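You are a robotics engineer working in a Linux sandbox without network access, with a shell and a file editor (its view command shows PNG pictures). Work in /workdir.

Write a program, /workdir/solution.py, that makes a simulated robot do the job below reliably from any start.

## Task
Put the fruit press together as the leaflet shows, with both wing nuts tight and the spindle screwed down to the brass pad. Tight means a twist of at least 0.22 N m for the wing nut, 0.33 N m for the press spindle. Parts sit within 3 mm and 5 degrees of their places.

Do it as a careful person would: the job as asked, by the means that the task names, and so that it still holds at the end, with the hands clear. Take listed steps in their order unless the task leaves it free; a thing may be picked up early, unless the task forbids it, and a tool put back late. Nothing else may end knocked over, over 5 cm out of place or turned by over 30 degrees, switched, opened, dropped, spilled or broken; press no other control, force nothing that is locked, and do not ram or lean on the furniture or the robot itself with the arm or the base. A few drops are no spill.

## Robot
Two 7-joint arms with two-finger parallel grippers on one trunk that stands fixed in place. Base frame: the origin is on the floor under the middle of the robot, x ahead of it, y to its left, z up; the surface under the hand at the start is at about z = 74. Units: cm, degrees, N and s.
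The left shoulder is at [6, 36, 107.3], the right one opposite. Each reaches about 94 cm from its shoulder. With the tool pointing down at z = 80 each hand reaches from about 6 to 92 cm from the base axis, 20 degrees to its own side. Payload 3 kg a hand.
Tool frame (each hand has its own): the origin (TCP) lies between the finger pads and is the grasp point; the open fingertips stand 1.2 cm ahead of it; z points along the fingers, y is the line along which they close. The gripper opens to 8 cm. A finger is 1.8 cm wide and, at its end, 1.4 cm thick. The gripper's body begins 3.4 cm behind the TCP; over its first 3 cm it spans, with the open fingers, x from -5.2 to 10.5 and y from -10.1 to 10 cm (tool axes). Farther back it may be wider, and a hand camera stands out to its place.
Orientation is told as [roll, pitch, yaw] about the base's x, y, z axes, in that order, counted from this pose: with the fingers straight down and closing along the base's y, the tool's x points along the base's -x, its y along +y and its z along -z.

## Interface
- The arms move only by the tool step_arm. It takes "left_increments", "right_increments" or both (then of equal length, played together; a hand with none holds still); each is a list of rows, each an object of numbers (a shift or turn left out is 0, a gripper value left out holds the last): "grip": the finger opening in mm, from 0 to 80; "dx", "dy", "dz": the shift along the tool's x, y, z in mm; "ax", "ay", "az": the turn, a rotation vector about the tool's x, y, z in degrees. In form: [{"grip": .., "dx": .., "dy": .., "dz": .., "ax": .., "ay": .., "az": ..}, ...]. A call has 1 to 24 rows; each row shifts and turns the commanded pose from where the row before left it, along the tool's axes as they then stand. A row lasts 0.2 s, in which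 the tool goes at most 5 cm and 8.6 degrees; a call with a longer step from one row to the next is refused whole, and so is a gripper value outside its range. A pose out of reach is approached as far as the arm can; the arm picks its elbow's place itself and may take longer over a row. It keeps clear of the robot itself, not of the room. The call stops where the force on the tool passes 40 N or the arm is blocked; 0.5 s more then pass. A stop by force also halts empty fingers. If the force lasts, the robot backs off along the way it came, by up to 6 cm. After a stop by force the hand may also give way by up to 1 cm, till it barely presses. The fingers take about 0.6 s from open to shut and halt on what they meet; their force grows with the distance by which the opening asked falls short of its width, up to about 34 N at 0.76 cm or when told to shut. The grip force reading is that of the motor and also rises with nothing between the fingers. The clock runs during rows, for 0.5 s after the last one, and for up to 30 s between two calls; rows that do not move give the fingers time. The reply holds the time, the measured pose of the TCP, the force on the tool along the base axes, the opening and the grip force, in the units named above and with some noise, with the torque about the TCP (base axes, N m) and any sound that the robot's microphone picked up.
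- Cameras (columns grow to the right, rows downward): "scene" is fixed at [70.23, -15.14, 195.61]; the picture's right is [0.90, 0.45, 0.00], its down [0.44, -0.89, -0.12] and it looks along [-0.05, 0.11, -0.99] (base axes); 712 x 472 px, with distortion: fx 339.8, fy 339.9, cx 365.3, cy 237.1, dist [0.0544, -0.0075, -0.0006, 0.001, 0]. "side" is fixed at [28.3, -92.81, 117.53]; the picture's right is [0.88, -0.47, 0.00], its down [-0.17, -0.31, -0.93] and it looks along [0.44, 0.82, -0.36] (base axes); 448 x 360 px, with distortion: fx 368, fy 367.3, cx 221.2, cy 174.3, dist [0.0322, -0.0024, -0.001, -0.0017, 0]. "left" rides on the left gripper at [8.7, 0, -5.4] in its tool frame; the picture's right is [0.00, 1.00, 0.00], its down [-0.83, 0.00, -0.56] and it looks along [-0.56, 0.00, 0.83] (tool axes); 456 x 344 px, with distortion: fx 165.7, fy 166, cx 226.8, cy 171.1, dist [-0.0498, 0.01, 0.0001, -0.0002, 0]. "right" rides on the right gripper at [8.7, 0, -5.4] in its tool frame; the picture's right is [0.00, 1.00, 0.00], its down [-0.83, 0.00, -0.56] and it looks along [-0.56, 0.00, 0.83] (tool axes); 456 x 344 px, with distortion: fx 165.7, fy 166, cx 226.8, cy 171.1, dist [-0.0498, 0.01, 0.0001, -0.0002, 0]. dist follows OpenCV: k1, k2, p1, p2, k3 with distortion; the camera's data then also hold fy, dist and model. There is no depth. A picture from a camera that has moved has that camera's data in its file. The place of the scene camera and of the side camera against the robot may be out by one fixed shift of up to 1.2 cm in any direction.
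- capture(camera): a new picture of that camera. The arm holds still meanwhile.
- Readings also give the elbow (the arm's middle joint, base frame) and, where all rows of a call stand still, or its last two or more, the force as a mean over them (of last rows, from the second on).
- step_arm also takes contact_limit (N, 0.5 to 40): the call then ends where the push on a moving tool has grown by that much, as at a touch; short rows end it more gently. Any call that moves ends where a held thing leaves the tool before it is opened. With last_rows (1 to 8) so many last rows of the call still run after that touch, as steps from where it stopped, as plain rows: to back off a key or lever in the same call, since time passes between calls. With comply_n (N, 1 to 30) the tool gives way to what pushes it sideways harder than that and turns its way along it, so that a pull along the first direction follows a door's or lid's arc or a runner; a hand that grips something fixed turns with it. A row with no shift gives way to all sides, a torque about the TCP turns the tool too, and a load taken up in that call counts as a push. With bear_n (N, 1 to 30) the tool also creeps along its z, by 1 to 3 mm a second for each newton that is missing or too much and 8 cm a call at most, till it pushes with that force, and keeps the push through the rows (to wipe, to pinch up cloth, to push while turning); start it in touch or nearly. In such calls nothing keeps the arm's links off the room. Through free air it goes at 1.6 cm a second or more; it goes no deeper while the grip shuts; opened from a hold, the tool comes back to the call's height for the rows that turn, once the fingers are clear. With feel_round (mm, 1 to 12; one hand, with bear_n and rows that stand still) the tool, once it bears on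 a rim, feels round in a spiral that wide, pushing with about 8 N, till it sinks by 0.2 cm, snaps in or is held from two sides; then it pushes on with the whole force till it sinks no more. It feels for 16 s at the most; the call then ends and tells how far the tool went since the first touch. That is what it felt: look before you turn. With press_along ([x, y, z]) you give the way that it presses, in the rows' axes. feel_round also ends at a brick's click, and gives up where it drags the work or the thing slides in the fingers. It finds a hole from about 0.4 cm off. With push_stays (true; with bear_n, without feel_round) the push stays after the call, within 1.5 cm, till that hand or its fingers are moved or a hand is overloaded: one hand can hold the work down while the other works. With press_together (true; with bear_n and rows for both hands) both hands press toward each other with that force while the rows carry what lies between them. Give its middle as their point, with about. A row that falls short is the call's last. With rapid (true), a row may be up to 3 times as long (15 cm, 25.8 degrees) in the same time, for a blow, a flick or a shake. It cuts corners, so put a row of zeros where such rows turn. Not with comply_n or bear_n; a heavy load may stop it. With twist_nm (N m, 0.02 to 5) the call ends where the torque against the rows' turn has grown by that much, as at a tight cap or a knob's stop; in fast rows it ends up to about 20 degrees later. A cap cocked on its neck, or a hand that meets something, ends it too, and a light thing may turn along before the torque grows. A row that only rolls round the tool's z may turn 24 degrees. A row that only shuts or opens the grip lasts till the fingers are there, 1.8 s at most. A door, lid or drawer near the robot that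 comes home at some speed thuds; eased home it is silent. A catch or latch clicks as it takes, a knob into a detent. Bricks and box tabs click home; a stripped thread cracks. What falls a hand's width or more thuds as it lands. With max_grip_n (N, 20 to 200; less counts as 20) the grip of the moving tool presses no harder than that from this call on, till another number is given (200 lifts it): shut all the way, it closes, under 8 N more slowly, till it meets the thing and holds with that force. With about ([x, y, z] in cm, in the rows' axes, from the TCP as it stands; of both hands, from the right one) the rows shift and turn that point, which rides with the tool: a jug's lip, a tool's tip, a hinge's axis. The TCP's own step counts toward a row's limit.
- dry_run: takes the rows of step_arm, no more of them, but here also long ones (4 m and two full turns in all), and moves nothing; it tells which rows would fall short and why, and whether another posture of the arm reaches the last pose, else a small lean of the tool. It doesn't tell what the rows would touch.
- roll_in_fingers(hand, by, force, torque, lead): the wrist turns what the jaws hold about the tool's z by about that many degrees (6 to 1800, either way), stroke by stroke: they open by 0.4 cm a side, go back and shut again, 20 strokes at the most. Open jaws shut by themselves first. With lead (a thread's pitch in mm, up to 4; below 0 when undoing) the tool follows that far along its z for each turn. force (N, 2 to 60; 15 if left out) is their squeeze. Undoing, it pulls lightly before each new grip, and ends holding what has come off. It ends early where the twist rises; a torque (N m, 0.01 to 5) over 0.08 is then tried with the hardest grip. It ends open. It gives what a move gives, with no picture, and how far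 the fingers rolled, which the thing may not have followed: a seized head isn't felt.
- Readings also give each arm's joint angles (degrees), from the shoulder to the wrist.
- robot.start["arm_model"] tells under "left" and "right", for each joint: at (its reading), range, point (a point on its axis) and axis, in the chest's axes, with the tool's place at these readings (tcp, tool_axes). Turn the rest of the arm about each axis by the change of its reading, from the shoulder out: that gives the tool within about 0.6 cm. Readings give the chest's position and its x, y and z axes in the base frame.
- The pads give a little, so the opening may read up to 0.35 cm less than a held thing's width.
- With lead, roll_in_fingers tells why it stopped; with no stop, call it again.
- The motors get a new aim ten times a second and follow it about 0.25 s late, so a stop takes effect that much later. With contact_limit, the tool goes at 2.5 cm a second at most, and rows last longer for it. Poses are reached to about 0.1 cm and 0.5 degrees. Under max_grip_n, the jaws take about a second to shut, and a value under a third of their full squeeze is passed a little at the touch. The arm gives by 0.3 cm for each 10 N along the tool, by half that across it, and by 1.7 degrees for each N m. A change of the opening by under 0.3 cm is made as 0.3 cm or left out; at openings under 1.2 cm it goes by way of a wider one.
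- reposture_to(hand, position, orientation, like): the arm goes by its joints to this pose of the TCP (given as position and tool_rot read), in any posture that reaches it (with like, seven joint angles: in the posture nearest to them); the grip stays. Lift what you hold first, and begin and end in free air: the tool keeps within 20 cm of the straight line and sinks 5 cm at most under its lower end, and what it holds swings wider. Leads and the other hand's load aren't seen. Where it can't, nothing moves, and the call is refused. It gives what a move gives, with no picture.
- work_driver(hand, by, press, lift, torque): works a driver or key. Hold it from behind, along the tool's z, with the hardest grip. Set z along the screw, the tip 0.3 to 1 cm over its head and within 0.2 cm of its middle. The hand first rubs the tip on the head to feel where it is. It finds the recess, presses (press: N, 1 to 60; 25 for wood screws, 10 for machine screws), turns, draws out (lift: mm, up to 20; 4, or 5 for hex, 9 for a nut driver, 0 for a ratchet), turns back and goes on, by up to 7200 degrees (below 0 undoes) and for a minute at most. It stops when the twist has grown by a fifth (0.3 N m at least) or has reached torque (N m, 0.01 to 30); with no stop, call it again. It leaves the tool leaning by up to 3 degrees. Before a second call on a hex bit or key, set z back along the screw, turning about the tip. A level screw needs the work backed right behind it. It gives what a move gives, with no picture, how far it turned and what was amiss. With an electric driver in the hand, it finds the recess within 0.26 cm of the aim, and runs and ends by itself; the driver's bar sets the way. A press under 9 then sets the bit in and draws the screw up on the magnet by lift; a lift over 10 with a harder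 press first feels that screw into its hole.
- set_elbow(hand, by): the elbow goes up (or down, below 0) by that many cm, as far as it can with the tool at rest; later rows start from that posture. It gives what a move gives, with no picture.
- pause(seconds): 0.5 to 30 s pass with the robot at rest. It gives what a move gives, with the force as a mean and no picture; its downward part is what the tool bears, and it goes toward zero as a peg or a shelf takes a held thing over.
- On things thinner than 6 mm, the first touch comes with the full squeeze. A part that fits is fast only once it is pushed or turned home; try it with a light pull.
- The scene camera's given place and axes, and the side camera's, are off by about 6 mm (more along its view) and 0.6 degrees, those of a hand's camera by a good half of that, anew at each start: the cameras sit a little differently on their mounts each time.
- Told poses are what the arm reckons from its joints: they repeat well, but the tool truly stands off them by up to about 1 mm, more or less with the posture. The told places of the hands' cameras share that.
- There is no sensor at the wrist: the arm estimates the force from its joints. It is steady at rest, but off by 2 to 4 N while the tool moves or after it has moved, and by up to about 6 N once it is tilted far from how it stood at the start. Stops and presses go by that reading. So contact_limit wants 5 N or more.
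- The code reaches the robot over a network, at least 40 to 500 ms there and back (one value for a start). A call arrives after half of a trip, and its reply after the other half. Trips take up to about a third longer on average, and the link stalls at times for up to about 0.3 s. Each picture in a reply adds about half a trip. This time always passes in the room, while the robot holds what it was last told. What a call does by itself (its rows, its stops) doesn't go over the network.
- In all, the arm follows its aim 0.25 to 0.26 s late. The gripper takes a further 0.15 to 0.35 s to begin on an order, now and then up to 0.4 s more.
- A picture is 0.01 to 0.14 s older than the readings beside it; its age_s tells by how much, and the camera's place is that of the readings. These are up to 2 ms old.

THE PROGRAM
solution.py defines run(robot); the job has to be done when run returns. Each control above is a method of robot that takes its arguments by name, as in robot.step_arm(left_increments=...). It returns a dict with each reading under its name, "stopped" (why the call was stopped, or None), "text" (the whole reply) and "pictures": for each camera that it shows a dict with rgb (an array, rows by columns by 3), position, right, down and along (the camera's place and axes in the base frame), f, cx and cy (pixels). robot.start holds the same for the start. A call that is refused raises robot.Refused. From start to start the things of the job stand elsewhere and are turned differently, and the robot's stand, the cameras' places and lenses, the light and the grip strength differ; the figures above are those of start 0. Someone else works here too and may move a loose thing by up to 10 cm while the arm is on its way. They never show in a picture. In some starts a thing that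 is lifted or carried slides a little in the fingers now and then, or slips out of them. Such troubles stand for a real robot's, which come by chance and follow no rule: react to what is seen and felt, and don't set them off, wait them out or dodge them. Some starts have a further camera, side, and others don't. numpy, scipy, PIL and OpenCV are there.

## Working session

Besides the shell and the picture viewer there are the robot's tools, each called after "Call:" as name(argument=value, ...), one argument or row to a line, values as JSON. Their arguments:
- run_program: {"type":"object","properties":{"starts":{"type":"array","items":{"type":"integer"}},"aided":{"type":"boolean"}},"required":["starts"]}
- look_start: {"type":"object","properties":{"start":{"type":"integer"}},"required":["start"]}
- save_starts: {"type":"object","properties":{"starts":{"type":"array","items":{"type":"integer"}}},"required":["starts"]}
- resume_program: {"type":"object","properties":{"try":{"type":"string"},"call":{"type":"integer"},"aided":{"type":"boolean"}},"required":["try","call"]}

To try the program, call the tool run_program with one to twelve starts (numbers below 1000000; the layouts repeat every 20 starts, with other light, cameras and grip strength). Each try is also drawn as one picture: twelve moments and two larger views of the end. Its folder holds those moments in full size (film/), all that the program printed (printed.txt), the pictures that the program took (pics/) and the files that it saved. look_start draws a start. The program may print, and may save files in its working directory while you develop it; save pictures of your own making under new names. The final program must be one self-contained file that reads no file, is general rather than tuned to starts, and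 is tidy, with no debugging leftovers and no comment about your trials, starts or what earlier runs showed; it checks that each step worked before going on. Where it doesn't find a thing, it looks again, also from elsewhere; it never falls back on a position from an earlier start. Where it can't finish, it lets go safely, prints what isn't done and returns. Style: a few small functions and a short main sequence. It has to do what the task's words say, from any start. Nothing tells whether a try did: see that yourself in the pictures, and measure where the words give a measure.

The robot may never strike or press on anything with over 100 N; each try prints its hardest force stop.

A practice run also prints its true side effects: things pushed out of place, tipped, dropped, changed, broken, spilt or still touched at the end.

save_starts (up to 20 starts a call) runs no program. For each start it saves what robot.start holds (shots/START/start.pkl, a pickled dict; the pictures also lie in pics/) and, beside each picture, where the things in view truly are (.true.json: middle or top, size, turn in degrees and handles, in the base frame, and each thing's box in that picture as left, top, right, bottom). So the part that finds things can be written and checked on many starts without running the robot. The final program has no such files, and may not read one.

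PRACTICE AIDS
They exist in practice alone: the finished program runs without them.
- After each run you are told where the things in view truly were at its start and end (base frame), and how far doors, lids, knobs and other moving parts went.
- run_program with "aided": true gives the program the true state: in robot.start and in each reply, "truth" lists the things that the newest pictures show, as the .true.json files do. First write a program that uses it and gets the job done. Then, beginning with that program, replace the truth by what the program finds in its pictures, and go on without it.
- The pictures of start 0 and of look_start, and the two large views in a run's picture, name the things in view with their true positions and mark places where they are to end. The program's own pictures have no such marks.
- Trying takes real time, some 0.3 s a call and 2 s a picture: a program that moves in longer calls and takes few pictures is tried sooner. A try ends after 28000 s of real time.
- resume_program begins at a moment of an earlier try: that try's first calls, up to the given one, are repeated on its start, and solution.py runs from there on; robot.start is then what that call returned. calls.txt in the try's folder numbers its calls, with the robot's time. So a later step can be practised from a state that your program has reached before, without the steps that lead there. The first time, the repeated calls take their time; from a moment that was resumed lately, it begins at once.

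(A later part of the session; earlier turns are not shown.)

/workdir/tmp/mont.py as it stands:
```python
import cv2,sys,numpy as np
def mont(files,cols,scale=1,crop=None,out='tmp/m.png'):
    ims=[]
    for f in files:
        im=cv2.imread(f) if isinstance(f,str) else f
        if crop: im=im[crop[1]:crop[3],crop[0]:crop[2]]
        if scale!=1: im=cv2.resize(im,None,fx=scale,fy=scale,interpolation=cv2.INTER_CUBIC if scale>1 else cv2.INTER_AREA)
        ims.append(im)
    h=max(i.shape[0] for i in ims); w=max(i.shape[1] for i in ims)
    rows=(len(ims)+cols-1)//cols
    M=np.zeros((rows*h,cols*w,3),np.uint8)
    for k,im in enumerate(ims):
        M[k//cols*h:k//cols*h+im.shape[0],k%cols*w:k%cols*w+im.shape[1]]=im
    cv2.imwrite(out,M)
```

```bash
cd /workdir; cat src/f_screw.py src/g_job.py src/dev.py tmp/inj.py tmp/cfg.py
```

```text
# ---------------------------------------------------------------- threads

def stroke(hand, axis, angle, lead=0.0, step=22.5):
    """Poses of a hand that turns clockwise about an upright axis and follows a thread."""
    count = max(1, int(np.ceil(abs(angle) / step)))
    return [shift(*axis, -lead * part / 360) @ frame(yaw=-part) @ shift(*-axis) @ hand for part in np.linspace(0, angle, count + 1)[1:]]


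def wound_back(arm, place):
    """The heading from which the wrist can turn farthest clockwise."""
    return arm.azimuth(place) - 45 * arm.sign + 140


def catch_thread(arm, axis, lead):
    """Presses the load on its thread and turns it in. Tells whether it then holds against a light pull."""
    arm.move(up(arm.aim, -0.18))
    arm.send(arm.rows(stroke(arm.aim, axis, 270, lead, 15)))
    show(arm, "  turned in")  # dev
    turned_in = arm.pose
    arm.move(up(turned_in, 0.55))
    show(arm, "  pulled")  # dev
    holds = arm.pose[2, 3] < turned_in[2, 3] + 0.25
    arm.move(turned_in)
    return holds


def resists(arm, axis):
    """Turns on in small steps. Tells whether the twist rises well over what counts as tight."""
    twists = [0, 0]
    for _ in range(20):
        arm.send(arm.rows(stroke(arm.aim, axis, 2.5)) + [{}, {}])
        twists.append(arm.torque[2])
        if twists[-1] > 0.95 or np.mean(twists[-3:]) > 0.6 or len(twists) > 7 and np.mean(twists[-6:]) < 0.12:
            break
    print("  twists", np.array(twists[2:]))  # dev
    return twists[-1] > 0.95 or np.mean(twists[-3:]) > 0.6 or np.mean(twists[-6:]) > 0.45


def regrip(arm, axis, height, angle, lift, width):
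    """Lets go of the load, turns back by that angle and takes it again. It tries again a little further on if it misses."""
    for angle in (angle, -30, -30):
        end = tool((*axis, height), heading(arm.pose @ DOWN))
        poses = [up(end, lift), *stroke(up(end, lift), axis, -angle)]
        arm.send([{"grip": 52.0}] + arm.rows(poses + [up(poses[-1], -lift)]) + [{}, {"grip": 0.0}])
        if abs(arm.opening - width) < 0.4:
            return
    raise Setback(f"the fingers missed the {arm.load.name}")


def screw_down(arm, axis, lead, heights, lift, expected):
    """Turns the load by half turns until it is tight, gripping it between those heights. It is to take about the expected turns."""
    width, last, turned, doubted = arm.opening, wound_back(arm, arm.pose) - 225, 0, False
    for _ in range(int(3 * expected) + 8):
        if arm.angles(arm.pose)[2] < last + 60:
            regrip(arm, axis, np.clip(arm.aim[2, 3], *heights), 180, lift, width)
        before, angle = arm.pose, arm.angles(arm.aim)[2] - last
        stopped = arm.send(arm.rows(stroke(arm.aim, axis, angle, lead, 22.5 if turned < 0.6 * expected - 0.5 else 11)), twist_nm=0.45)
        turned += (arm.angles(before)[2] - arm.angles(arm.pose)[2]) / 360
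        show(arm, "  stroke %s %.2f" % (axis, turned))  # dev
        if stopped and resists(arm, axis):
            if turned > 0.7 * expected or doubted:
                return turned > 0.4 * expected
            regrip(arm, axis, np.clip(arm.aim[2, 3], *heights), 0, 0, width)
            doubted = True
        elif not stopped and abs(angle - 180) < 50:
            axis = 0.3 * axis + 0.35 * (before + arm.pose)[:2, 3]
    raise Setback(f"the {arm.load.name} does not get tight")


def fasten(bench, arm, thing, grasps, top, lead, travel, lift):
    """Takes a thing and screws it down by that travel, on the thread that begins at a place on the crossbar."""
    bar = bench.bar
    fetch(bench, arm, thing, grasps, bar, turns(top, 45))
    seat = top @ frame(yaw=wound_back(arm, bar.pose @ top) - heading(bar.pose @ top @ inv(arm.held) @ DOWN))
    bench.cross(arm, up(bar.pose @ seat, 1) @ inv(arm.held))
    for aside in ASIDE[:8]:
        line_up(bench, arm, bar, seat, 0.9)
        goal = beside(arm, bar.pose @ seat, aside)
        arm.go(up(goal, 0.6) @ inv(arm.held))
        touched = arm.move(up(goal, -0.6) @ inv(arm.held), pace=0.15, contact_limit=6)
        print("  touch at", (arm.pose @ arm.held - goal)[2, 3])  # dev
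        if touched and catch_thread(arm, goal[:2, 3], lead):
            break
    else:
        raise Setback(f"the {thing.name} does not catch its thread")
    height = goal[2, 3] + grasps[0].pose[2, 3]
    if not screw_down(arm, goal[:2, 3], lead, (height - travel + 0.1, height - 0.2), lift, travel / lead - 0.75):
        print(f"The {thing.name} got tight sooner than it should have; it may not be all the way down.")
    thing.attach(bar, up(top, -travel) @ frame(yaw=heading(arm.pose @ arm.held) - heading(bar.pose)), 0)
    release(arm, 3.2)
    verify_dev(bench, arm, thing)  # dev


# ---------------------------------------------------------------- the steps of the leaflet

def seat_ring(bench):
    bench.find(bench.ring)
    sight_rods(bench, bench.left)
    transfer(bench, bench.left, bench.ring, wall_grasps(6.15, 1.5, 2.2), bench.pan, turns(shift(z=FLOOR), 180),
             [ROD_TOP - FLOOR, SHOULDER - FLOOR])


def vacant(bench, base, seats):
    return [seat for seat in seats if all(apart(seat, stave.local) > 1.5 for stave in bench.staves if stave.base is base)]


def move_stave(bench, arm, stave, base, seats):
    grasps = [Grasp(abs(x) + 0.02 * abs(pitch), tool((x, 0, 9.6 + 0.006 * abs(pitch)), yaw, pitch), 1.0, 1.6)
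              for x in (0, 0.6, -0.6) for yaw in (0, 180) for pitch in (0, 7, -7, 15, -15, 26, -26, 36)]
    transfer(bench, arm, stave, grasps, base, [turn for seat in seats for turn in turns(seat, 180)], [1.6 if base is bench.ring else 2.0])


def seat_stave(bench, stave):
    """Fills the free socket farthest from the left arm; one beyond its reach by way of the right arm."""
    ring, left, right = bench.ring, bench.left, bench.right
    free = vacant(bench, ring, SOCKETS)
    goal = max(free, key=lambda socket: apart(ring.pose @ socket, shift(*left.shoulder)))
    try:
        move_stave(bench, left, stave, ring, [goal])
    except NoWay:
        move_stave(bench, left, stave, ring, [socket for socket in free if right.stretch(ring.pose @ socket @ tool((0, 0, 20))) < -4])
        move_stave(bench, right, stave, ring, [goal])


def seat_hoop(bench):
    transfer(bench, bench.right, bench.hoop, wall_grasps(6.1, 1.45, 2.1), bench.ring, turns(shift(z=9.15), 15), [1.25])


def seat_ram(bench):
    transfer(bench, bench.right, bench.ram, top_grasps(10.1, 3.8, 15), bench.ring, turns(shift(), 15), [10.9, 2.0])


def seat_pad(bench):
    transfer(bench, bench.right, bench.pad, top_grasps(2.2, 2.35, 15, (0, 15, -15, 25)), bench.ram, turns(shift(z=10.1), 15), [0.7])


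def seat_bar(bench):
    bench.find(bench.bar)
    sight_rods(bench, bench.right)
    transfer(bench, bench.right, bench.bar, top_grasps(1.5, 3.2, 180, (0,), 2.0), bench.pan, turns(shift(z=SHOULDER), 180),
             [ROD_TOP - SHOULDER])


def fasten_nut(bench, nut, rod):
    top = rod @ shift(z=ROD_TOP - SHOULDER)
    arm = bench.right if bench.right.stretch(bench.bar.pose @ top @ tool((0, 0, 6))) < -1 else bench.left
    fasten(bench, arm, nut, top_grasps(1.5, 1.7, 180, (0,), 1.9), top, 0.15, 1.0, 0)


def stand_spindle(bench):
    """Takes the spindle by its shaft and stands it in the block, from where it can be taken by its head."""
    arm, block = bench.right, bench.block
    grasps = [Grasp(cost, frame(yaw=roll) @ inv(LYING) @ tool((2.7, 0, 1.6), 0, pitch), 1.3, 1.6)
              for cost, pitch in ((0, -20), (0.3, -13))
              for roll in ((0,) if bench.spindle.rest is LYING else (0, 20, -20, 180, 160, 200))]
    seat = fetch(bench, arm, bench.spindle, grasps, block, turns(shift(z=0.6), 15))
    bench.travel(arm, up(block.pose @ seat, 3) @ inv(arm.held) @ shift(z=-7))
    bench.sight(block, [arm.look()], 6, (SPINDLE, arm.pose @ arm.held))
    insert(bench, arm, block, seat, [3.0])


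def fasten_spindle(bench):
    arm, spindle, grasps = bench.right, bench.spindle, [Grasp(0, tool((0, 0, 7.9), yaw), 2.35, 2.0) for yaw in (90, 270)]
    bench.find(spindle)
    if not handy(bench, arm, spindle, grasps, spindle.pose, np.inf):
        stand_spindle(bench)
    fasten(bench, arm, spindle, grasps, shift(z=1.2), 0.4, 1.7, 2.0)


# ---------------------------------------------------------------- setbacks

def retrieve(bench, thing):
    """Looks for a thing that has fallen and brings it a step nearer to standing on the table."""
    if not bench.search(thing) or not thing.askew:
        return
    print("  lies", thing.name, six(thing.pose @ shift(*thing.shape.middle)))  # dev
    rests = [[rest, rest @ thing.twin] for rest in thing.rests]
    if thing in bench.staves:
        rests.append([frame((0, 0, z), pitch=90) @ frame(yaw=yaw) for z, yaw in ((1.2, 0), (0.5, 90), (1.2, 180), (0.5, 270))])
    if thing in bench.nuts:
        rests.append([frame((0, 0, 0.88), roll=roll) for roll in (90, -90)])
    movable = [stave for stave in bench.staves if stave.base and bench.ring.base and not bench.hoop.base]
    arms = sorted(bench.arms, key=lambda arm: arm is not bench.nearer(thing))
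    for ignored, rest, arm in itertools.product(([], movable), rests, arms):
        places = [place for place in bench.free_places(thing, rest)
                  if thing.marks or strain(bench.left, tool(carry(place, STAVE.middle) + (0, 0, 5)), 12) < 0.6]
        try:
            grasp, place = choose(bench, arm, thing, pinches(thing), places, ignored)
        except NoWay:
            continue
        staves = in_the_way(grasp.on(thing.pose), grasp.width + grasp.play, ignored)
        print("  in the way", len(staves))  # dev
        if staves:
            return clear_away(bench, staves)
        take(bench, arm, thing, grasp)
        return set_down(bench, arm, place)
    raise NoWay(f"no way to pick up the fallen {thing.name}")


def clear_away(bench, staves):
    """Moves staves from the rack to the ring, or from the ring back to the rack."""
    for stave in staves:
        if stave.base is bench.rack:
            seat_stave(bench, stave)
        else:
            move_stave(bench, bench.left, stave, bench.rack, vacant(bench, bench.rack, SLOTS))


def unload(bench, arm):
    """Puts the load on a free place; failing that, lowers it where it is until it touches and lets go."""
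    def cost(place):
        return strain(arm, place @ inv(arm.held), 16) + crowding(bench, place @ inv(arm.held), arm.opening + 1.6, thing, place)

    thing = arm.load
    with contextlib.suppress(Setback):
        stuck = arm.move(up(arm.aim, 3), pace=0.5, contact_limit=15)
        place = min(bench.free_places(thing, thing.rests), key=cost, default=None)
        if not stuck and place is not None and cost(place) < np.inf:
            set_down(bench, arm, place)
    if arm.load:
        thing.lose(arm.pose[:2, 3])
        arm.load = None
        arm.move(up(arm.aim, TABLE + 1.6 - arm.aim[2, 3]), pace=0.5, contact_limit=7)
        thing.lay(arm.pose @ arm.held, askew=True)
        release(arm, 2)


def recover(bench):
    """Frees the hands, and takes no place for granted any more."""
    for arm in bench.arms:
        if arm.busy: snapshot(View(arm.robot.capture(camera=arm.side)["pictures"][arm.side], arm), [], "setback")  # dev
        try:
            if arm.load:
                unload(bench, arm)
            elif arm.busy:
                arm.move(arm.within_reach(up(arm.aim, 3), 0.3), pace=1, grip=min(8, arm.opening + 2))
        except Setback as setback:
            print(f"Setback: {setback}.")
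    for thing in bench.things:
        thing.sure = False


# ---------------------------------------------------------------- the job

def steps(bench):
    """What is still to do, first things first."""
    if bench.top is None:
        yield "the survey of the table", Bench.survey
    for arm, thing in ((bench.right, bench.bar), (bench.left, bench.ring)):
        if not arm.calibrated:
            yield f"the check of the {arm.side} camera", Bench.calibrate, arm, thing
    for thing in bench.things:
        if thing.askew:
            yield f"picking up the {thing.name}", retrieve, thing
    if not bench.ring.base:
        yield "the ring", seat_ring
    for stave in sorted(bench.staves, key=lambda stave: (bool(stave.base), stave.pose[1, 3])):
        if stave.base is not bench.ring:
            yield "the staves", seat_stave, stave
    for thing, step in ((bench.hoop, seat_hoop), (bench.ram, seat_ram), (bench.pad, seat_pad), (bench.bar, seat_bar)):
        if not thing.base:
            yield f"the {thing.name}", step
    nuts = sorted((nut for nut in bench.nuts if not nut.base), key=lambda nut: np.inf if nut.local is None else nut.pose[1, 3] - nut.pose[0, 3])
    rods = [rod for rod in RODS if all(apart(rod, nut.local) > 5 for nut in bench.nuts if nut.base)]
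    for nut, rod in zip(nuts, sorted(rods, key=lambda rod: (bench.bar.pose @ rod)[1, 3])):
        yield "the wing nuts", fasten_nut, nut, rod
    if bench.spindle.base is not bench.bar:
        yield "the spindle", fasten_spindle


def run(robot):
    bench, setbacks = Bench(robot), collections.Counter()
    for _ in range(150):
        name, step, *args = next(steps(bench), (None, None))
        progress = sum(thing.base in (bench.pan, bench.ring, bench.ram, bench.bar) for thing in bench.things)
        if not step or setbacks[progress] >= 10:
            break
        print("#####", step.__name__); bench.left.send([{}]); dump(bench)  # dev
        try:
            step(bench, *args)
        except Setback as setback:
            print(f"Setback with {name}: {setback}.")
            setbacks[progress] += 1
            recover(bench)
    with contextlib.suppress(Setback):
        bench.park(bench.left if bench.left.busy else bench.right)
    print(f"Not done: {name} and all that follows." if step else "The press is together.")


# ---- development helpers
import pickle, time, os
np.set_printoptions(precision=2, suppress=True, linewidth=200)
_print=print
def print(*a,**k):
    if os.path.exists('solution.py') and os.path.exists('build.sh'): return _print(*a,**k)
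    with open('log.txt','a') as f: _print(*a,file=f)
    if str(a[0]).startswith(('Setback','Not done','The ','@@@ GIVE')): _print(*a)
def six(T): return np.r_[T[:3,3],Rotation.from_matrix(T[:3,:3]).as_euler('xyz',degrees=True)]
def show(A,t=''):
    r=A.reply
    print(t,'t=%.1f'%r['clock'],six(A.pose@DOWN),'F',A.force,'T',A.torque,'open',A.opening,r[A.side+'_finger_force'],(r['stopped'] or '')[:60],
          {k:v for k,v in r.items() if not k.startswith(('left','right','chest')) and k not in('text','pictures','clock','stopped','truth') and not k.startswith('stopped')} or '')
def overlay(view,items,scale=3,crop=True,others=()):
    im=cv2.resize(np.clip(255*(view.rgb/255)**.75,0,255).astype(np.uint8)[:,:,::-1],None,fx=scale,fy=scale,interpolation=cv2.INTER_CUBIC);al=[]
    for shape,pose in items:
        e=shape.edges(carry(inv(pose),view.camera[:3,3]));P=carry(pose,e[:,:3]);P=P[view.shows(P,others)]
        uv=view.pixels(P);al.append(uv)
        for u,v in (uv+.5)*scale-.5: cv2.circle(im,(int(round(u)),int(round(v))),1,(0,255,0),-1)
    uv=np.vstack(al) if al else []
    if crop and len(uv):
        a=np.clip(uv.min(0)-14,0,None).astype(int)*scale;b=(uv.max(0)+14).astype(int)*scale;im=im[a[1]:b[1],a[0]:b[0]]
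    return im
def save(name,view,items,**k): cv2.imwrite(name+'.png',overlay(view,items,**k))
def lit(T): return 'np.array(%s)'%np.round(T,6).tolist()
SHOT=itertools.count()
def snapshot(view,items,tag):
    n=next(SHOT);cv2.imwrite('s%03d_%s.jpg'%(n,tag),overlay(view,items,scale=2,crop=False));print('    [s%03d]'%n)
def state_of(B):
    ix=lambda t:B.things.index(t) if t else None
    L=lambda m:None if m is None else np.asarray(m).tolist()
    return dict(things=[(ix(t.base),L(t.local)) for t in B.things],extra=[(float(t.height),t.depth,t.sure,t.askew,[(ix(b),L(s),d) for b,s,d in t.seats]) for t in B.things],
            arms=[(L(a.skew),ix(a.load),L(a.held),a.busy,a.calibrated) for a in B.arms],top=L(B.top))
def dump(B):
    t=max(B.left.reply['clock'],B.right.reply['clock']);open('state_%05.0f.txt'%(t*10),'w').write('STATE='+repr(state_of(B))+'\n');print('=== state at',t)
def restore(B,S=None):
    S=S or STATE
    if S.get('top') and np.ndim(S['top'])==3 or not S.get('top'):
        S=dict(S);sw=lambda L:L[:7]+[L[8],L[7]]+L[9:];ix={7:8,8:7}
        S['things']=[(ix.get(b,b),l) for b,l in sw(S['things'])];S['extra']=[(*e[:4],[(ix.get(b,b),s,d) for b,s,d in e[4]]) if len(e)>3 else e for e in sw(S['extra'])]
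        S['arms']=[(s,ix.get(l,l),*r) for s,l,*r in S['arms']];S['top']=ConvexHull(np.array(S['top'])[:,0]).equations.tolist() if S.get('top') else None
    for t,(b,l) in zip(B.things,S['things']): t.base,t.local=None if b is None else B.things[b],None if l is None else np.array(l)
    for t,e in zip(B.things,S['extra']):
        t.height,t.depth,t.sure=e[:3]
        if len(e)>3: t.askew,t.seats=e[3],[(B.things[b],np.array(s),d) for b,s,d in e[4]]
    for a,(s,l,h,b,*c) in zip(B.arms,S['arms']): a.skew,a.load,a.held,a.busy,a.calibrated=np.array(s),None if l is None else B.things[l],None if h is None else np.array(h),b,(c or [True])[0]
    B.top=np.array(S['top']) if S.get('top') else None
SEARCH=itertools.count()
def keep_search(B,thing,views,at,score,pose):
    n=next(SEARCH);truth=views[-1].arm.reply.get('truth')
    pickle.dump(dict(state=state_of(B),thing=B.things.index(thing),views=[v.raw for v in views],at=at,truth=truth,pose=pose),open('search_%02d.pkl'%n,'wb'))
    if pose is None: return print('  search',n,'nothing')
    print('  search',n,round(score,2),six(pose@shift(*thing.shape.middle)))
    snapshot(views[-2],[(thing.shape,pose)],'search')
def verify_dev(B,arm,thing):
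    view=arm.look();snapshot(view,[(thing.shape,thing.pose)],'screwed')

# ---- drop injection (development only)
INJ=dict(t=None,n=0,rng=None,done=set(),count=0)
_take,_send,_retrieve,_steps=take,Arm.send,retrieve,steps
def take(bench,arm,thing,grasp):
    askew=thing.askew;_take(bench,arm,thing,grasp)
    if INJ['rng'] is None: INJ['rng']=np.random.default_rng(int(abs(bench.pan.pose[0,3])*1e4)+SEED)
    INJ['t']=None
    if not askew and (id(thing),grasp.width) not in INJ['done']:
        INJ['done'].add((id(thing),grasp.width))
        if INJ['rng'].random()<CHANCE.get(thing.name,0): INJ['t']=arm.reply['clock']+INJ['rng'].uniform(*WHEN)
def send(self,rows,**o):
    if self.load and INJ['t'] is not None and not o:
        k=max(0,int((INJ['t']-self.reply['clock']-.5)/.2))
        if k<len(rows):
            rows=[dict(r) for r in rows[:k+4]];rows[k]['grip']=self.opening*10+7;INJ['t']=None;INJ['count']+=1
            print('@@@ INJECT',self.load.name,'at',six(self.aim)[:3]);_send(self,rows);_send(self,[{},{}]);return _send(self,[{'grip':0.0}])
    return _send(self,rows,**o)
Arm.send=send
def retrieve(bench,thing):
    try:
        _retrieve(bench,thing)
        if thing in bench.staves and not thing.sure and not thing.askew: raise NoWay('not found')
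    except NoWay as e:
        print('@@@ GIVE UP',thing.name,e)
        if thing not in bench.staves:
            INJ['gave']=INJ.get('gave',0)+1
            if INJ['gave']>1: INJ['count']=99
            raise
        thing.askew=False;bench.staves.remove(thing)
def steps(bench):
    if max(a.reply['clock'] for a in bench.arms)>LIMIT or INJ['count']>=99: return
    for s in _steps(bench):
        if s[0]==UNTIL: return
        if s[0] in SKIP: continue
        yield s
_screw=screw_down
def screw_down(arm,*a): return True if arm.load.name=='nut' and SKIP else _screw(arm,*a)

SEED,CHANCE,WHEN,LIMIT,UNTIL,SKIP=0,dict(ring=0.6,ram=0.8,pad=0.9,bar=0.6,nut=0.8,spindle=0.7),(0.0,3.5),1700,None,('the staves','the hoop')
```

```bash
cd /workdir; for s in 14 15 17 19; do echo "=== $s"; grep -n "Setback\|@@@\|#####\|lies\|unwind" runs/033_start$s/log.txt | cut -c1-170; done
```

```text
=== 14
1:##### survey
144:Setback with the survey of the table: the spindle is not to be seen in its place.
146:##### calibrate
152:##### calibrate
159:##### retrieve
336:Setback with picking up the spindle: the left hand did not arrive (out of reach).
338:##### retrieve
472:##### seat_ring
486:@@@ INJECT ring at [65.54 44.02 78.08]
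487:Setback with the ring: the ring has slipped out of the fingers.
489:##### retrieve
521:##### seat_ring
555:##### seat_ram
565:@@@ INJECT ram at [ 66.76 -38.3   86.55]
566:Setback with the ram: the ram has slipped out of the fingers.
568:##### retrieve
600:##### seat_ram
632:##### seat_pad
641:@@@ INJECT pad at [ 35.56 -16.69  78.69]
642:Setback with the pad: the pad has slipped out of the fingers.
644:##### retrieve
677:##### seat_pad
702:##### seat_bar
714:@@@ INJECT bar at [ 44.3  -19.58  77.95]
715:Setback with the bar: the bar has slipped out of the fingers.
717:##### retrieve
748:##### seat_bar
780:##### fasten_nut
788:@@@ INJECT nut at [ 56.41 -36.16  78.  ]
789:Setback with the wing nuts: the nut has slipped out of the fingers.
791:##### retrieve
900:##### fasten_nut
909:Setback with the wing nuts: no way to move the nut.
911:##### fasten_nut
931:Setback with the wing nuts: the pan is not to be seen in its place.
933:##### fasten_nut
953:Setback with the wing nuts: the pan is not to be seen in its place.
955:##### fasten_nut
973:Setback with the wing nuts: the pan is not to be seen in its place.
975:##### fasten_nut
993:Setback with the wing nuts: the pan is not to be seen in its place.
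=== 15
1:##### survey
33:##### calibrate
38:##### calibrate
43:##### seat_ring
58:@@@ INJECT ring at [64.6  31.39 77.98]
59:Setback with the ring: the ring has slipped out of the fingers.
61:##### retrieve
91:##### seat_ring
132:##### seat_ram
140:@@@ INJECT ram at [ 60.6  -42.19  86.56]
141:Setback with the ram: the ram has slipped out of the fingers.
143:##### retrieve
176:##### seat_ram
208:##### seat_pad
217:@@@ INJECT pad at [ 65.16 -50.89  78.69]
218:Setback with the pad: the pad has slipped out of the fingers.
220:##### retrieve
251:##### seat_pad
272:##### seat_bar
284:@@@ INJECT bar at [ 43.73 -32.9   77.94]
285:Setback with the bar: the bar has slipped out of the fingers.
287:##### retrieve
316:  lies bar [  43.69  -32.89   74.71 -178.94    0.12  -97.42]
317:@@@ GIVE UP bar no way to pick up the fallen bar
318:Setback with picking up the bar: no way to pick up the fallen bar.
320:##### retrieve
351:##### seat_bar
372:Setback with the bar: the pan is not to be seen in its place.
374:##### seat_bar
396:Setback with the bar: the pan is not to be seen in its place.
398:##### seat_bar
418:Setback with the bar: the pan is not to be seen in its place.
420:##### seat_bar
439:Setback with the bar: the pan is not to be seen in its place.
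441:##### seat_bar
461:Setback with the bar: the pan is not to be seen in its place.
463:##### seat_bar
489:Setback with the bar: the pan is not to be seen in its place.
491:##### seat_bar
514:Setback with the bar: the pan is not to be seen in its place.
516:##### seat_bar
540:Setback with the bar: the pan is not to be seen in its place.
=== 17
1:##### survey
33:##### calibrate
39:##### calibrate
45:##### seat_ring
59:@@@ INJECT ring at [70.06 30.63 77.98]
61:Setback with the ring: the ring has slipped out of the fingers.
63:##### retrieve
93:##### seat_ring
128:##### seat_ram
137:@@@ INJECT ram at [ 76.06 -46.76  86.61]
138:Setback with the ram: the ram has slipped out of the fingers.
140:##### retrieve
172:  lies ram [ 69.85 -24.97  80.92  -0.01  -0.01  27.09]
196:Setback with picking up the ram: the right hand did not arrive (out of reach).
217:##### retrieve
249:  lies ram [ 44.22  -5.12  81.04 -28.02  -5.71  70.36]
275:Setback with picking up the ram: the right hand did not arrive (stopped in row 3 (right hand): the force on the tool passed its limit at 40 N (the readings are from a
297:##### retrieve
299:  unwind [-24.0, -11.3, 65.5, 145.7, 16.1, 40.1, 55.4] [38.4, -16.9, 1.8, 137.1, 0.8, 59.8, 66.4] [ 40.2   -7.02 107.04   0.1    0.1  -26.7 ] None
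327:  lies ram [ 45.07  -9.06  81.07 -27.73 -11.03  84.34]
351:Setback with picking up the ram: the right hand did not arrive (out of reach).
372:##### retrieve
403:  lies ram [ 44.39  -4.46  81.05 -28.63  -3.78  67.65]
413:##### seat_ram
444:##### seat_pad
452:@@@ INJECT pad at [ 42.78 -26.5   78.7 ]
453:Setback with the pad: the pad has slipped out of the fingers.
455:##### retrieve
486:##### seat_pad
507:##### seat_bar
542:##### fasten_nut
550:@@@ INJECT nut at [38.42 -7.23 78.01]
551:Setback with the wing nuts: the nut has slipped out of the fingers.
553:##### retrieve
662:##### fasten_nut
678:Setback with the wing nuts: the pan is not to be seen in its place.
680:##### fasten_nut
698:Setback with the wing nuts: the pan is not to be seen in its place.
700:##### fasten_nut
715:Setback with the wing nuts: the pan is not to be seen in its place.
717:##### fasten_nut
737:Setback with the wing nuts: the pan is not to be seen in its place.
739:##### fasten_nut
760:Setback with the wing nuts: the pan is not to be seen in its place.
762:##### fasten_nut
781:Setback with the wing nuts: the pan is not to be seen in its place.
783:##### fasten_nut
802:Setback with the wing nuts: the pan is not to be seen in its place.
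=== 19
1:##### survey
35:##### calibrate
41:##### calibrate
47:##### seat_ring
84:##### seat_ram
92:@@@ INJECT ram at [ 66.39 -51.46  86.57]
93:Setback with the ram: the ram has slipped out of the fingers.
95:##### retrieve
130:  lies ram [ 60.48 -34.8   80.48 -16.46   4.27 146.35]
140:##### seat_ram
172:##### seat_pad
180:@@@ INJECT pad at [ 37.67 -32.27  78.69]
181:Setback with the pad: the pad has slipped out of the fingers.
183:##### retrieve
212:  lies pad [ 39.61 -32.02  75.18  88.05  61.77 -82.07]
213:@@@ GIVE UP pad no way to pick up the fallen pad
214:Setback with picking up the pad: no way to pick up the fallen pad.
216:##### retrieve
246:  lies pad [ 39.59 -32.04  75.2  -85.85  65.85 104.7 ]
247:@@@ GIVE UP pad no way to pick up the fallen pad
248:Setback with picking up the pad: no way to pick up the fallen pad.
```

```bash
cd /workdir; sed -n 900,955p runs/033_start14/log.txt | cut -c1-200; echo; sed -n 287,400p runs/033_start15/log.txt | grep -v "cand" | cut -c1-200
```

```text
##### fasten_nut
=== state at 1201.3
  elbow 4.7 -49.9 -23.1 [-12.2, -46.6, -7.1]
  elbow 13.1 37.6 24.5 [22.7, 35.6, 11.6]
spot pan [56.1   4.83 74.    0.    0.    0.  ] 0.5
  sight pan [-0.95 -0.98  0.11  0.    0.   -0.04] 0.73
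  elbow 2.4 -49.4 -20.8 [-2.1, -48.2, -16.6]
spot nut [ 56.38 -30.41  74.     0.     0.    55.  ] 0.79
  sight nut [  0.27   0.22  -0.     0.     0.   -28.54] 0.83
Setback with the wing nuts: no way to move the nut.
    [s050]
##### fasten_nut
=== state at 1243.5
spot pan [56.24  4.64 74.    0.    0.    0.  ] 0.43
spot pan [56.24  4.64 74.    0.    0.    0.  ] 0.44
spot pan [56.    4.33 74.    0.    0.    0.  ] 0.46
spot pan [56.24  4.64 74.    0.    0.    0.  ] 0.44
spot pan [56.24  4.64 74.    0.    0.    0.  ] 0.44
  elbow 12.1 31.5 -23.1 [12.2, 31.4, -23.1]
  elbow 12.2 31.4 -23.1 [12.2, 31.4, -23.1]
spot pan [55.67  4.   74.    0.    0.    0.  ] 0.42
spot pan [56.24  4.64 74.    0.    0.    0.  ] 0.44
spot pan [56.24  4.64 74.    0.    0.    0.  ] 0.44
  elbow 20.1 34.0 -34.6 [13.9, 32.0, -25.7]
  elbow 14.0 32.0 -25.7 [14.0, 32.0, -25.7]
spot pan [55.67  4.   74.    0.    0.    0.  ] 0.42
spot pan [56.24  4.64 74.    0.    0.    0.  ] 0.44
  elbow 19.9 34.3 -34.3 [14.2, 32.3, -26.0]
  elbow 14.2 32.3 -26.1 [14.2, 32.3, -26.1]
spot pan [55.67  4.   74.    0.    0.    0.  ] 0.42
spot pan [56.24  4.64 74.    0.    0.    0.  ] 0.45
Setback with the wing nuts: the pan is not to be seen in its place.
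    [s051]
##### fasten_nut
=== state at 1366.3
spot pan [56.24  4.64 74.    0.    0.    0.  ] 0.44
spot pan [56.24  4.64 74.    0.    0.    0.  ] 0.45
spot pan [56.    4.33 74.    0.    0.    0.  ] 0.46
spot pan [56.24  4.64 74.    0.    0.    0.  ] 0.44
  elbow 47.6 37.0 -20.9 [47.6, 37.0, -21.0]
  elbow 47.6 37.0 -21.0 [47.6, 37.0, -21.0]
spot pan [56.24  4.64 74.    0.    0.    0.  ] 0.44
  elbow 26.8 37.5 -45.1 [10.7, 31.5, -21.1]
  elbow 10.7 31.5 -21.2 [10.7, 31.5, -21.2]
spot pan [55.67  4.   74.    0.    0.    0.  ] 0.42
spot pan [56.24  4.64 74.    0.    0.    0.  ] 0.44
spot pan [56.24  4.64 74.    0.    0.    0.  ] 0.44
  elbow 18.3 33.5 -31.9 [8.1, 30.8, -17.3]
spot pan [55.67  4.   74.    0.    0.    0.  ] 0.42
spot pan [56.24  4.64 74.    0.    0.    0.  ] 0.45
  elbow 15.3 32.4 -27.5 [2.9, 30.0, -10.6]
spot pan [55.67  4.   74.    0.    0.    0.  ] 0.42
spot pan [56.24  4.64 74.    0.    0.    0.  ] 0.44
Setback with the wing nuts: the pan is not to be seen in its place.
    [s052]
##### fasten_nut

##### retrieve
=== state at 623.7
  search 6 1.21 [ 43.71 -32.9   74.66  -0.18  -0.09  82.55]
    [s028]
  search 7 1.25 [  43.69  -32.89   74.71 -178.94    0.12  -97.42]
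    [s029]
  lies bar [  43.69  -32.89   74.71 -178.94    0.12  -97.42]
@@@ GIVE UP bar no way to pick up the fallen bar
Setback with picking up the bar: no way to pick up the fallen bar.
    [s030]
##### retrieve
=== state at 661.6
  elbow -8.3 -23.6 24.9 [-8.3, -23.6, 24.9]
  elbow -8.3 -23.6 24.9 [-8.3, -23.6, 24.9]
  search 8 1.2 [ 43.72 -32.89  74.66  -1.27  -0.05  82.52]
    [s031]
  search 9 1.22 [ 43.71 -32.88  74.7   -0.81  -0.05  82.55]
    [s032]
##### seat_bar
=== state at 697.2
  elbow -40.0 21.1 44.5 [-31.8, 18.6, 36.3]
spot bar [ 43.72 -32.88  74.     0.     0.    80.  ] 0.93
  sight bar [ 0.03  0.06 -0.04  0.    0.    2.53] 1.0
  elbow -31.9 18.7 36.3 [-9.1, 15.5, 13.7]
  elbow 15.3 33.5 26.1 [30.6, 31.0, 7.1]
spot pan [47.56 -4.34 74.    0.    0.    0.  ] 0.37
spot pan [47.56 -4.34 74.    0.    0.    0.  ] 0.37
spot pan [51.   -1.67 74.    0.    0.    0.  ] 0.45
spot pan [51.56 -2.   74.    0.    0.    0.  ] 0.41
spot pan [51.56 -2.   74.    0.    0.    0.  ] 0.41
  elbow 16.6 33.1 -29.7 [7.5, 30.9, -16.8]
spot pan [51.   -1.67 74.    0.    0.    0.  ] 0.44
spot pan [51.56 -2.   74.    0.    0.    0.  ] 0.41
spot pan [51.56 -2.   74.    0.    0.    0.  ] 0.41
  elbow 15.3 32.1 -27.5 [1.3, 29.8, -8.4]
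spot pan [51.   -1.67 74.    0.    0.    0.  ] 0.44
spot pan [51.56 -2.   74.    0.    0.    0.  ] 0.41
spot pan [51.   -1.67 74.    0.    0.    0.  ] 0.44
spot pan [51.56 -2.   74.    0.    0.    0.  ] 0.41
Setback with the bar: the pan is not to be seen in its place.
    [s033]
##### seat_bar
=== state at 823.4
spot bar [ 43.67 -32.85  74.     0.     0.    80.  ] 0.92
  sight bar [-0.04 -0.04 -0.05  0.    0.    2.54] 1.0
  elbow 30.5 16.2 -25.6 [30.5, 16.2, -25.6]
spot pan [51.56 -2.   74.    0.    0.    0.  ] 0.41
spot pan [51.56 -2.   74.    0.    0.    0.  ] 0.41
spot pan [51.   -1.67 74.    0.    0.    0.  ] 0.45
spot pan [51.56 -2.   74.    0.    0.    0.  ] 0.41
  elbow 53.5 33.2 -21.0 [53.5, 33.2, -21.0]
  elbow 53.5 33.2 -21.0 [53.5, 33.2, -21.0]
spot pan [51.56 -2.   74.    0.    0.    0.  ] 0.41
  elbow 28.4 39.0 -48.1 [15.5, 32.7, -28.0]
  elbow 15.7 32.8 -28.0 [1.8, 30.2, -8.8]
spot pan [51.   -1.67 74.    0.    0.    0.  ] 0.44
spot pan [51.56 -2.   74.    0.    0.    0.  ] 0.42
spot pan [51.56 -2.   74.    0.    0.    0.  ] 0.41
spot pan [51.   -1.67 74.    0.    0.    0.  ] 0.44
spot pan [51.56 -2.   74.    0.    0.    0.  ] 0.42
  elbow 17.9 33.2 -31.3 [8.0, 30.7, -17.4]
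spot pan [51.   -1.67 74.    0.    0.    0.  ] 0.44
spot pan [51.56 -2.   74.    0.    0.    0.  ] 0.41
Setback with the bar: the pan is not to be seen in its place.
    [s034]
##### seat_bar
=== state at 948.0
spot bar [ 43.7  -32.89  74.     0.     0.    80.  ] 0.93
```

```bash
cd /workdir; sed -n 140,413p runs/033_start17/log.txt | grep -v "cand" | cut -c1-220
```

```text
##### retrieve
=== state at 348.2
  elbow -16.3 37.9 33.4 [-11.5, 36.1, 27.3]
  search 2 1.21 [ 69.82 -24.95  80.9    0.05   0.09  34.28]
    [s012]
  elbow -11.5 36.1 27.3 [-3.2, 34.1, 16.8]
  search 3 1.2 [ 69.85 -24.97  80.92  -0.01  -0.01  27.09]
    [s013]
  lies ram [ 69.85 -24.97  80.92  -0.01  -0.01  27.09]
choose ram 0.21 [ 69.84 -24.97  85.32  -0.01  -0.    57.09] [45.99 -4.01 83.8   0.    0.   90.  ]
  in the way 0
  sight ram [ 0.01 -0.01 -0.03  0.    0.   -0.  ] 0.92
  sight ram [ 0.01 -0.02  0.02  0.   -0.   -0.  ] 0.95
  shut t=399.2 [ 69.86 -24.93  85.3   -0.2    0.    57.1 ] F [ 1.   0.4 -0.1] T [-0.11  0.12  0.22] open 3.7 43.0  
clock: 408.2
left_position: [33.74, 45.89, 105.01]
left_tool_rot: [-0.2, 0.1, 0.3]
left_ft_force: [-0.6, 1.2, -1.2]
left_torque: [-0.02, 0.06, 0.03]
left_opening: 3.39
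left_finger_force: 0.1
left_joint angles: [-3.0, -48.5, -16.0, 162.2, -12.9, 65.8, -8.0]
left_elbow: [-12.51, 37.29, 134.21]
right_position: [45.87, -3.26, 87.24]
right_tool_rot: [-1.8, -0.3, 90.4]
right_ft_force: [-9.8, 7.1, 30.8]
right_torque: [-0.17, -0.5, 0.21]
right_opening: 3.72
right_finger_force: 43.3
right_joint angles: [23.1, 13.8, 15.7, 135.3, -9.0, 30.2, -44.3]
right_elbow: [19.09, -28.0, 136.11]
right joints allow a [-0.71  0.09 -1.45  1.61 -0.31 -0.38]
Setback with picking up the ram: the right hand did not arrive (out of reach).
    [s014]
clock: 413.6
left_position: [33.74, 45.87, 105.01]
left_tool_rot: [-0.2, 0.1, 0.3]
left_ft_force: [-0.6, 0.8, -0.5]
left_torque: [-0.02, 0.09, 0.1]
left_opening: 3.39
left_finger_force: 0.1
left_joint angles: [-3.0, -48.5, -16.0, 162.2, -12.9, 65.8, -8.0]
left_elbow: [-12.51, 37.29, 134.21]
right_position: [45.89, -3.42, 87.15]
right_tool_rot: [-1.5, -0.3, 90.4]
right_ft_force: [-7.8, 5.9, 27.3]
right_torque: [-0.08, -0.24, 0.19]
right_opening: 3.72
right_finger_force: 43.1
right_joint angles: [22.7, 13.9, 16.0, 135.4, -8.9, 30.3, -44.6]
right_elbow: [19.22, -27.97, 136.09]
right joints allow  [-0.55  0.07 -1.36  1.31 -0.31 -0.38]
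  STOP t=414.7 [45.96 -3.34 87.05 -1.7  -0.1  90.4 ] F [0.5 0.3 1.6] T [-0.06  0.02  0.19] open 3.75 43.2 stopped in row 3 (right hand): the force on the tool changed 
##### retrieve
=== state at 418.1
  elbow 1.2 14.3 33.5 [1.3, 14.3, 33.4]
  search 4 1.17 [ 44.2   -5.11  81.04 -28.45   3.26  86.85]
    [s015]
  elbow 1.3 14.3 33.4 [1.3, 14.3, 33.4]
  elbow 13.8 17.6 20.6 [13.8, 17.6, 20.6]
  search 5 1.19 [ 44.22  -5.12  81.04 -28.02  -5.71  70.36]
    [s016]
  lies ram [ 44.22  -5.12  81.04 -28.02  -5.71  70.36]
choose ram 0.36 [ 42.24  -4.81  84.93   1.43  -1.48 173.53] [ 45.96 -10.09  83.77   0.   -30.    75.  ]
  in the way 0
  elbow 13.8 17.6 20.6 [13.8, 17.6, 20.6]
  sight ram [-0.02  0.03 -0.06 -0.    0.   -0.  ] 0.91
  sight ram [-0.05  0.04  0.01  0.    0.   -0.  ] 0.86
  shut t=473.2 [ 42.17  -4.8   84.89   1.3   -1.6  173.6 ] F [0.4 0.7 0.3] T [0.12 0.   0.4 ] open 3.72 43.3  
  STOP t=481.3 [ 46.   -10.25  87.96  -1.2  -30.2   75.6 ] F [ 0.3  0.3 -1. ] T [0.06 0.03 0.26] open 3.75 43.2 stopped in row 3 (right hand): the force on the tool passed  {'stops so far': '1, the hardest at 40 N'}
clock: 481.3
left_position: [33.81, 45.87, 105.0]
left_tool_rot: [-0.1, 0.1, 0.3]
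left_ft_force: [-0.4, 0.6, 0.3]
left_torque: [0.09, -0.08, 0.06]
left_opening: 3.39
left_finger_force: 0.0
left_joint angles: [-3.0, -48.5, -15.9, 162.2, -12.9, 65.8, -8.1]
left_elbow: [-12.51, 37.29, 134.21]
right_position: [46.0, -10.25, 87.96]
right_tool_rot: [-1.2, -30.2, 75.6]
right_ft_force: [0.3, 0.3, -1.0]
right_torque: [0.06, 0.03, 0.26]
right_opening: 3.75
right_finger_force: 43.2
right_joint angles: [-2.6, 7.8, 37.7, 146.4, 76.4, 14.2, -114.4]
right_elbow: [17.01, -31.42, 137.7]
right joints allow a tu [-0.95 -0.11 -1.92  0.77 -0.09 -0.45]
Setback with picking up the ram: the right hand did not arrive (stopped in row 3 (right hand): the force on the tool passed its limit at 40 N (the readings are from after the stop); the commanded pose is now the measured
    [s017]
  STOP t=486.8 [ 45.93 -10.01  87.6   -1.6  -30.7   76.1 ] F [ 2.6 -0.1 -2. ] T [0.12 0.22 0.48] open 3.75 43.8 stopped in row 3 (right hand): the force on the tool passed  {'stops so far': '2, the hardest at 50 N'}
clock: 486.8
left_position: [33.91, 45.9, 104.97]
left_tool_rot: [-0.2, 0.2, 0.3]
left_ft_force: [0.7, 0.5, -0.1]
left_torque: [-0.1, -0.03, 0.1]
left_opening: 3.39
left_finger_force: 0.0
left_joint angles: [-3.0, -48.5, -16.0, 162.2, -12.9, 65.8, -8.1]
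left_elbow: [-12.51, 37.29, 134.21]
right_position: [45.93, -10.01, 87.6]
right_tool_rot: [-1.6, -30.7, 76.1]
right_ft_force: [2.6, -0.1, -2.0]
right_torque: [0.12, 0.22, 0.48]
right_opening: 3.75
right_finger_force: 43.8
right_joint angles: [-2.4, 8.5, 38.0, 146.1, 79.4, 13.7, -117.7]
right_elbow: [17.3, -31.39, 137.59]
right joints allow a tu [-0.95  0.03 -1.5   0.92 -0.59 -0.87]
  STOP t=488.3 [ 45.76 -10.02  87.26  -1.7  -30.9   76.2 ] F [ 2.1  0.1 -1. ] T [0.07 0.2  0.27] open 3.72 43.1 stopped in row 4 (right hand): the force on the tool changed {'stops so far': '2, the hardest at 50 N'}
##### retrieve
=== state at 491.9
  unwind [-24.0, -11.3, 65.5, 145.7, 16.1, 40.1, 55.4] [38.4, -16.9, 1.8, 137.1, 0.8, 59.8, 66.4] [ 40.2   -7.02 107.04   0.1    0.1  -26.7 ] None
  search 6 1.21 [  45.05   -9.05   81.06   23.56   18.46 -111.55]
    [s018]
  search 7 1.19 [ 45.07  -9.06  81.07 -27.73 -11.03  84.34]
    [s019]
  lies ram [ 45.07  -9.06  81.07 -27.73 -11.03  84.34]
choose ram 0.43 [43.05 -9.57 84.92 -3.59  0.52 20.63] [46.01 -3.91 83.77  0.   30.   90.  ]
  in the way 0
  sight ram [-0.01  0.04 -0.03 -0.    0.   -0.  ] 0.94
  sight ram [-0.03  0.01 -0.   -0.   -0.   -0.  ] 0.83
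  shut t=546.5 [43.03 -9.63 84.85 -3.4   0.5  20.8 ] F [ 0.9 -0.1  0. ] T [0.04 0.09 0.43] open 3.78 43.3  {'stops so far': '2, the hardest at 50 N'}
clock: 553.5
left_position: [33.74, 45.89, 104.98]
left_tool_rot: [-0.2, 0.1, 0.3]
left_ft_force: [0.2, 0.8, 0.1]
left_torque: [0.02, 0.08, 0.02]
left_opening: 3.39
left_finger_force: 0.0
left_joint angles: [-3.0, -48.5, -15.9, 162.2, -12.9, 65.8, -8.1]
left_elbow: [-12.51, 37.29, 134.21]
right_position: [45.9, -3.01, 87.22]
right_tool_rot: [-1.3, 29.8, 89.8]
right_ft_force: [-10.8, 7.1, 33.8]
right_torque: [-0.17, -0.34, 0.3]
right_opening: 3.78
right_finger_force: 42.8
right_joint angles: [33.9, 23.6, 12.8, 116.9, -28.8, 65.3, -25.5]
right_elbow: [21.6, -23.3, 132.99]
right joints allow a tu [-0.06  0.16 -1.71  1.39 -0.17  0.34]
Setback with picking up the ram: the right hand did not arrive (out of reach).
    [s020]
clock: 558.4
left_position: [33.74, 45.89, 105.01]
left_tool_rot: [-0.2, 0.1, 0.3]
left_ft_force: [0.1, 0.8, 0.2]
left_torque: [0.06, 0.09, 0.02]
left_opening: 3.39
left_finger_force: 0.0
left_joint angles: [-3.0, -48.5, -15.9, 162.2, -12.9, 65.8, -8.1]
left_elbow: [-12.51, 37.29, 134.21]
right_position: [45.97, -3.19, 87.01]
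right_tool_rot: [-1.3, 30.0, 89.6]
right_ft_force: [-6.5, 4.4, 29.8]
right_torque: [-0.07, -0.45, 0.0]
right_opening: 3.75
right_finger_force: 41.7
right_joint angles: [33.7, 23.8, 12.8, 116.9, -29.0, 65.3, -25.2]
right_elbow: [21.7, -23.3, 132.98]
right joints allow a tu [-0.01  0.09 -1.44  1.29  0.03  0.51]
  STOP t=559.7 [46.03 -3.06 86.93 -1.7  30.   89.5 ] F [ 0.7 -1.   3.9] T [ 0.13 -0.09 -0.04] open 3.75 41.2 stopped in row 3 (right hand): the force on the tool changed {'stops so far': '2, the hardest at 50 N'}
##### retrieve
=== state at 564.1
  elbow 7.2 13.9 27.6 [7.2, 13.9, 27.6]
  search 8 1.16 [  44.38   -4.48   81.05   28.47    5.23 -115.12]
    [s021]
  elbow 7.2 13.9 27.6 [7.2, 13.9, 27.6]
  search 9 1.18 [ 44.39  -4.46  81.05 -28.63  -3.78  67.65]
    [s022]
  lies ram [ 44.39  -4.46  81.05 -28.63  -3.78  67.65]
choose ram 0.44 [ 42.44  -3.92  84.93   3.44  -1.33 170.73] [ 45.96 -10.09  83.77   0.   -30.    75.  ]
  in the way 0
  sight ram [-0.    0.04 -0.06 -0.   -0.   -0.  ] 0.93
  sight ram [-0.05  0.03 -0.    0.    0.   -0.  ] 0.89
  shut t=617.0 [ 42.4   -3.93  84.79   3.3   -1.3  170.6 ] F [0.4 1.1 1.4] T [-0.03  0.02  0.2 ] open 3.81 42.6  {'stops so far': '2, the hardest at 50 N'}
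  held [-0.02 -0.01  0.02 -0.1   0.09  0.12] 0.74
  slid? [-0.18 -0.02  0.14 -0.32  1.5   0.2 ] 0.92 False
  STOP t=629.7 [ 46.   -10.12  83.76  -0.2  -29.9   75.  ] F [ 0.9 -0.7  0.8] T [0.01 0.19 0.4 ] open 3.78 43.0 stopped in row 6 (right hand): the force on the tool changed {'stops so far': '2, the hardest at 50 N'}
  set down, 0.02 left t=629.7 [ 46.   -10.12  83.76  -0.2  -29.9   75.  ] F [ 0.9 -0.7  0.8] T [0.01 0.19 0.4 ] open 3.78 43.0 stopped in row 6 (right hand): the force on the tool changed {'stops so far': '2, the hardest
##### seat_ram
```

```bash
cd /workdir; cat tmp/sh.py; python3 tmp/sh.py 3 0.55 None 033_start17 13 14 15 16 17 22; ls runs/033_start17 | head -80; grep "^spot" runs/033_start17/log.txt | head -16
```

```text
import sys,glob;sys.path.insert(0,'tmp')
from mont import *
a=sys.argv[1:];cols=int(a[0]);scale=float(a[1]);crop=eval(a[2]);fs=[]
for x in a[3:]:
    if '_' in x: run=x
    else: fs+=glob.glob(f'runs/{run}/s{int(x):03d}_*.jpg')
mont(fs,cols,scale,crop,'tmp/a.png')
calls.txt
film
film.png
log.txt
pics
printed.txt
s000_rod.jpg
s001_rod.jpg
s002_setback.jpg
s003_search.jpg
s004_search.jpg
s005_rod.jpg
s006_rod.jpg
s007_up.jpg
s008_up.jpg
s009_up.jpg
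s010_stands.jpg
s011_setback.jpg
s012_search.jpg
s013_search.jpg
s014_setback.jpg
s015_search.jpg
s016_search.jpg
s017_setback.jpg
s018_search.jpg
s019_search.jpg
s020_setback.jpg
s021_search.jpg
s022_search.jpg
s023_up.jpg
s024_up.jpg
s025_up.jpg
s026_stands.jpg
s027_setback.jpg
s028_search.jpg
s029_search.jpg
s030_up.jpg
s031_up.jpg
s032_stands.jpg
s033_rod.jpg
s034_rod.jpg
s035_up.jpg
s036_up.jpg
s037_up.jpg
s038_stands.jpg
s039_setback.jpg
s040_search.jpg
s041_search.jpg
s042_setback.jpg
s043_setback.jpg
s044_setback.jpg
s045_setback.jpg
s046_setback.jpg
s047_setback.jpg
s048_setback.jpg
search_00.pkl
search_01.pkl
search_02.pkl
search_03.pkl
search_04.pkl
search_05.pkl
search_06.pkl
search_07.pkl
search_08.pkl
search_09.pkl
search_10.pkl
search_11.pkl
search_12.pkl
search_13.pkl
solution.py
state_00010.txt
state_00606.txt
state_00832.txt
state_01130.txt
state_01695.txt
state_02235.txt
state_03133.txt
state_03482.txt
state_04181.txt
state_04919.txt
spot pan [64.   -4.33 74.    0.    0.    0.  ] 0.91
spot ring [63.67 30.   74.    0.    0.   95.  ] 0.9
spot rack [45.33 31.   74.    0.    0.   95.  ] 0.95
spot hoop [ 72.   -29.67  74.     0.     0.     0.  ] 0.89
spot bar [ 54.33 -32.67  74.     0.     0.    90.  ] 0.81
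spot ram [ 75.67 -46.67  74.     0.     0.     0.  ] 0.89
spot pad [ 43.33 -27.    74.     0.     0.     0.  ] 0.92
spot block [ 46.   -45.67  74.     0.     0.     0.  ] 0.92
spot leaflet [ 84.   -11.67  74.     0.     0.     6.  ] 0.82
spot spindle [ 48.07 -36.64  74.59   0.   -84.8  -10.  ] 0.77
spot nut [ 44.33   5.67  74.     0.     0.   135.  ] 0.78
spot nut [39. -8. 74.  0.  0. 80.] 0.59
spot spindle [ 47.82 -36.32  74.59   0.   -84.8   -5.  ] 0.88
spot bar [ 54.   -33.67  74.     0.     0.    90.  ] 0.85
spot ring [64.   30.33 74.    0.    0.   95.  ] 0.96
spot pan [64.53 -3.87 74.    0.    0.    0.  ] 0.91
```

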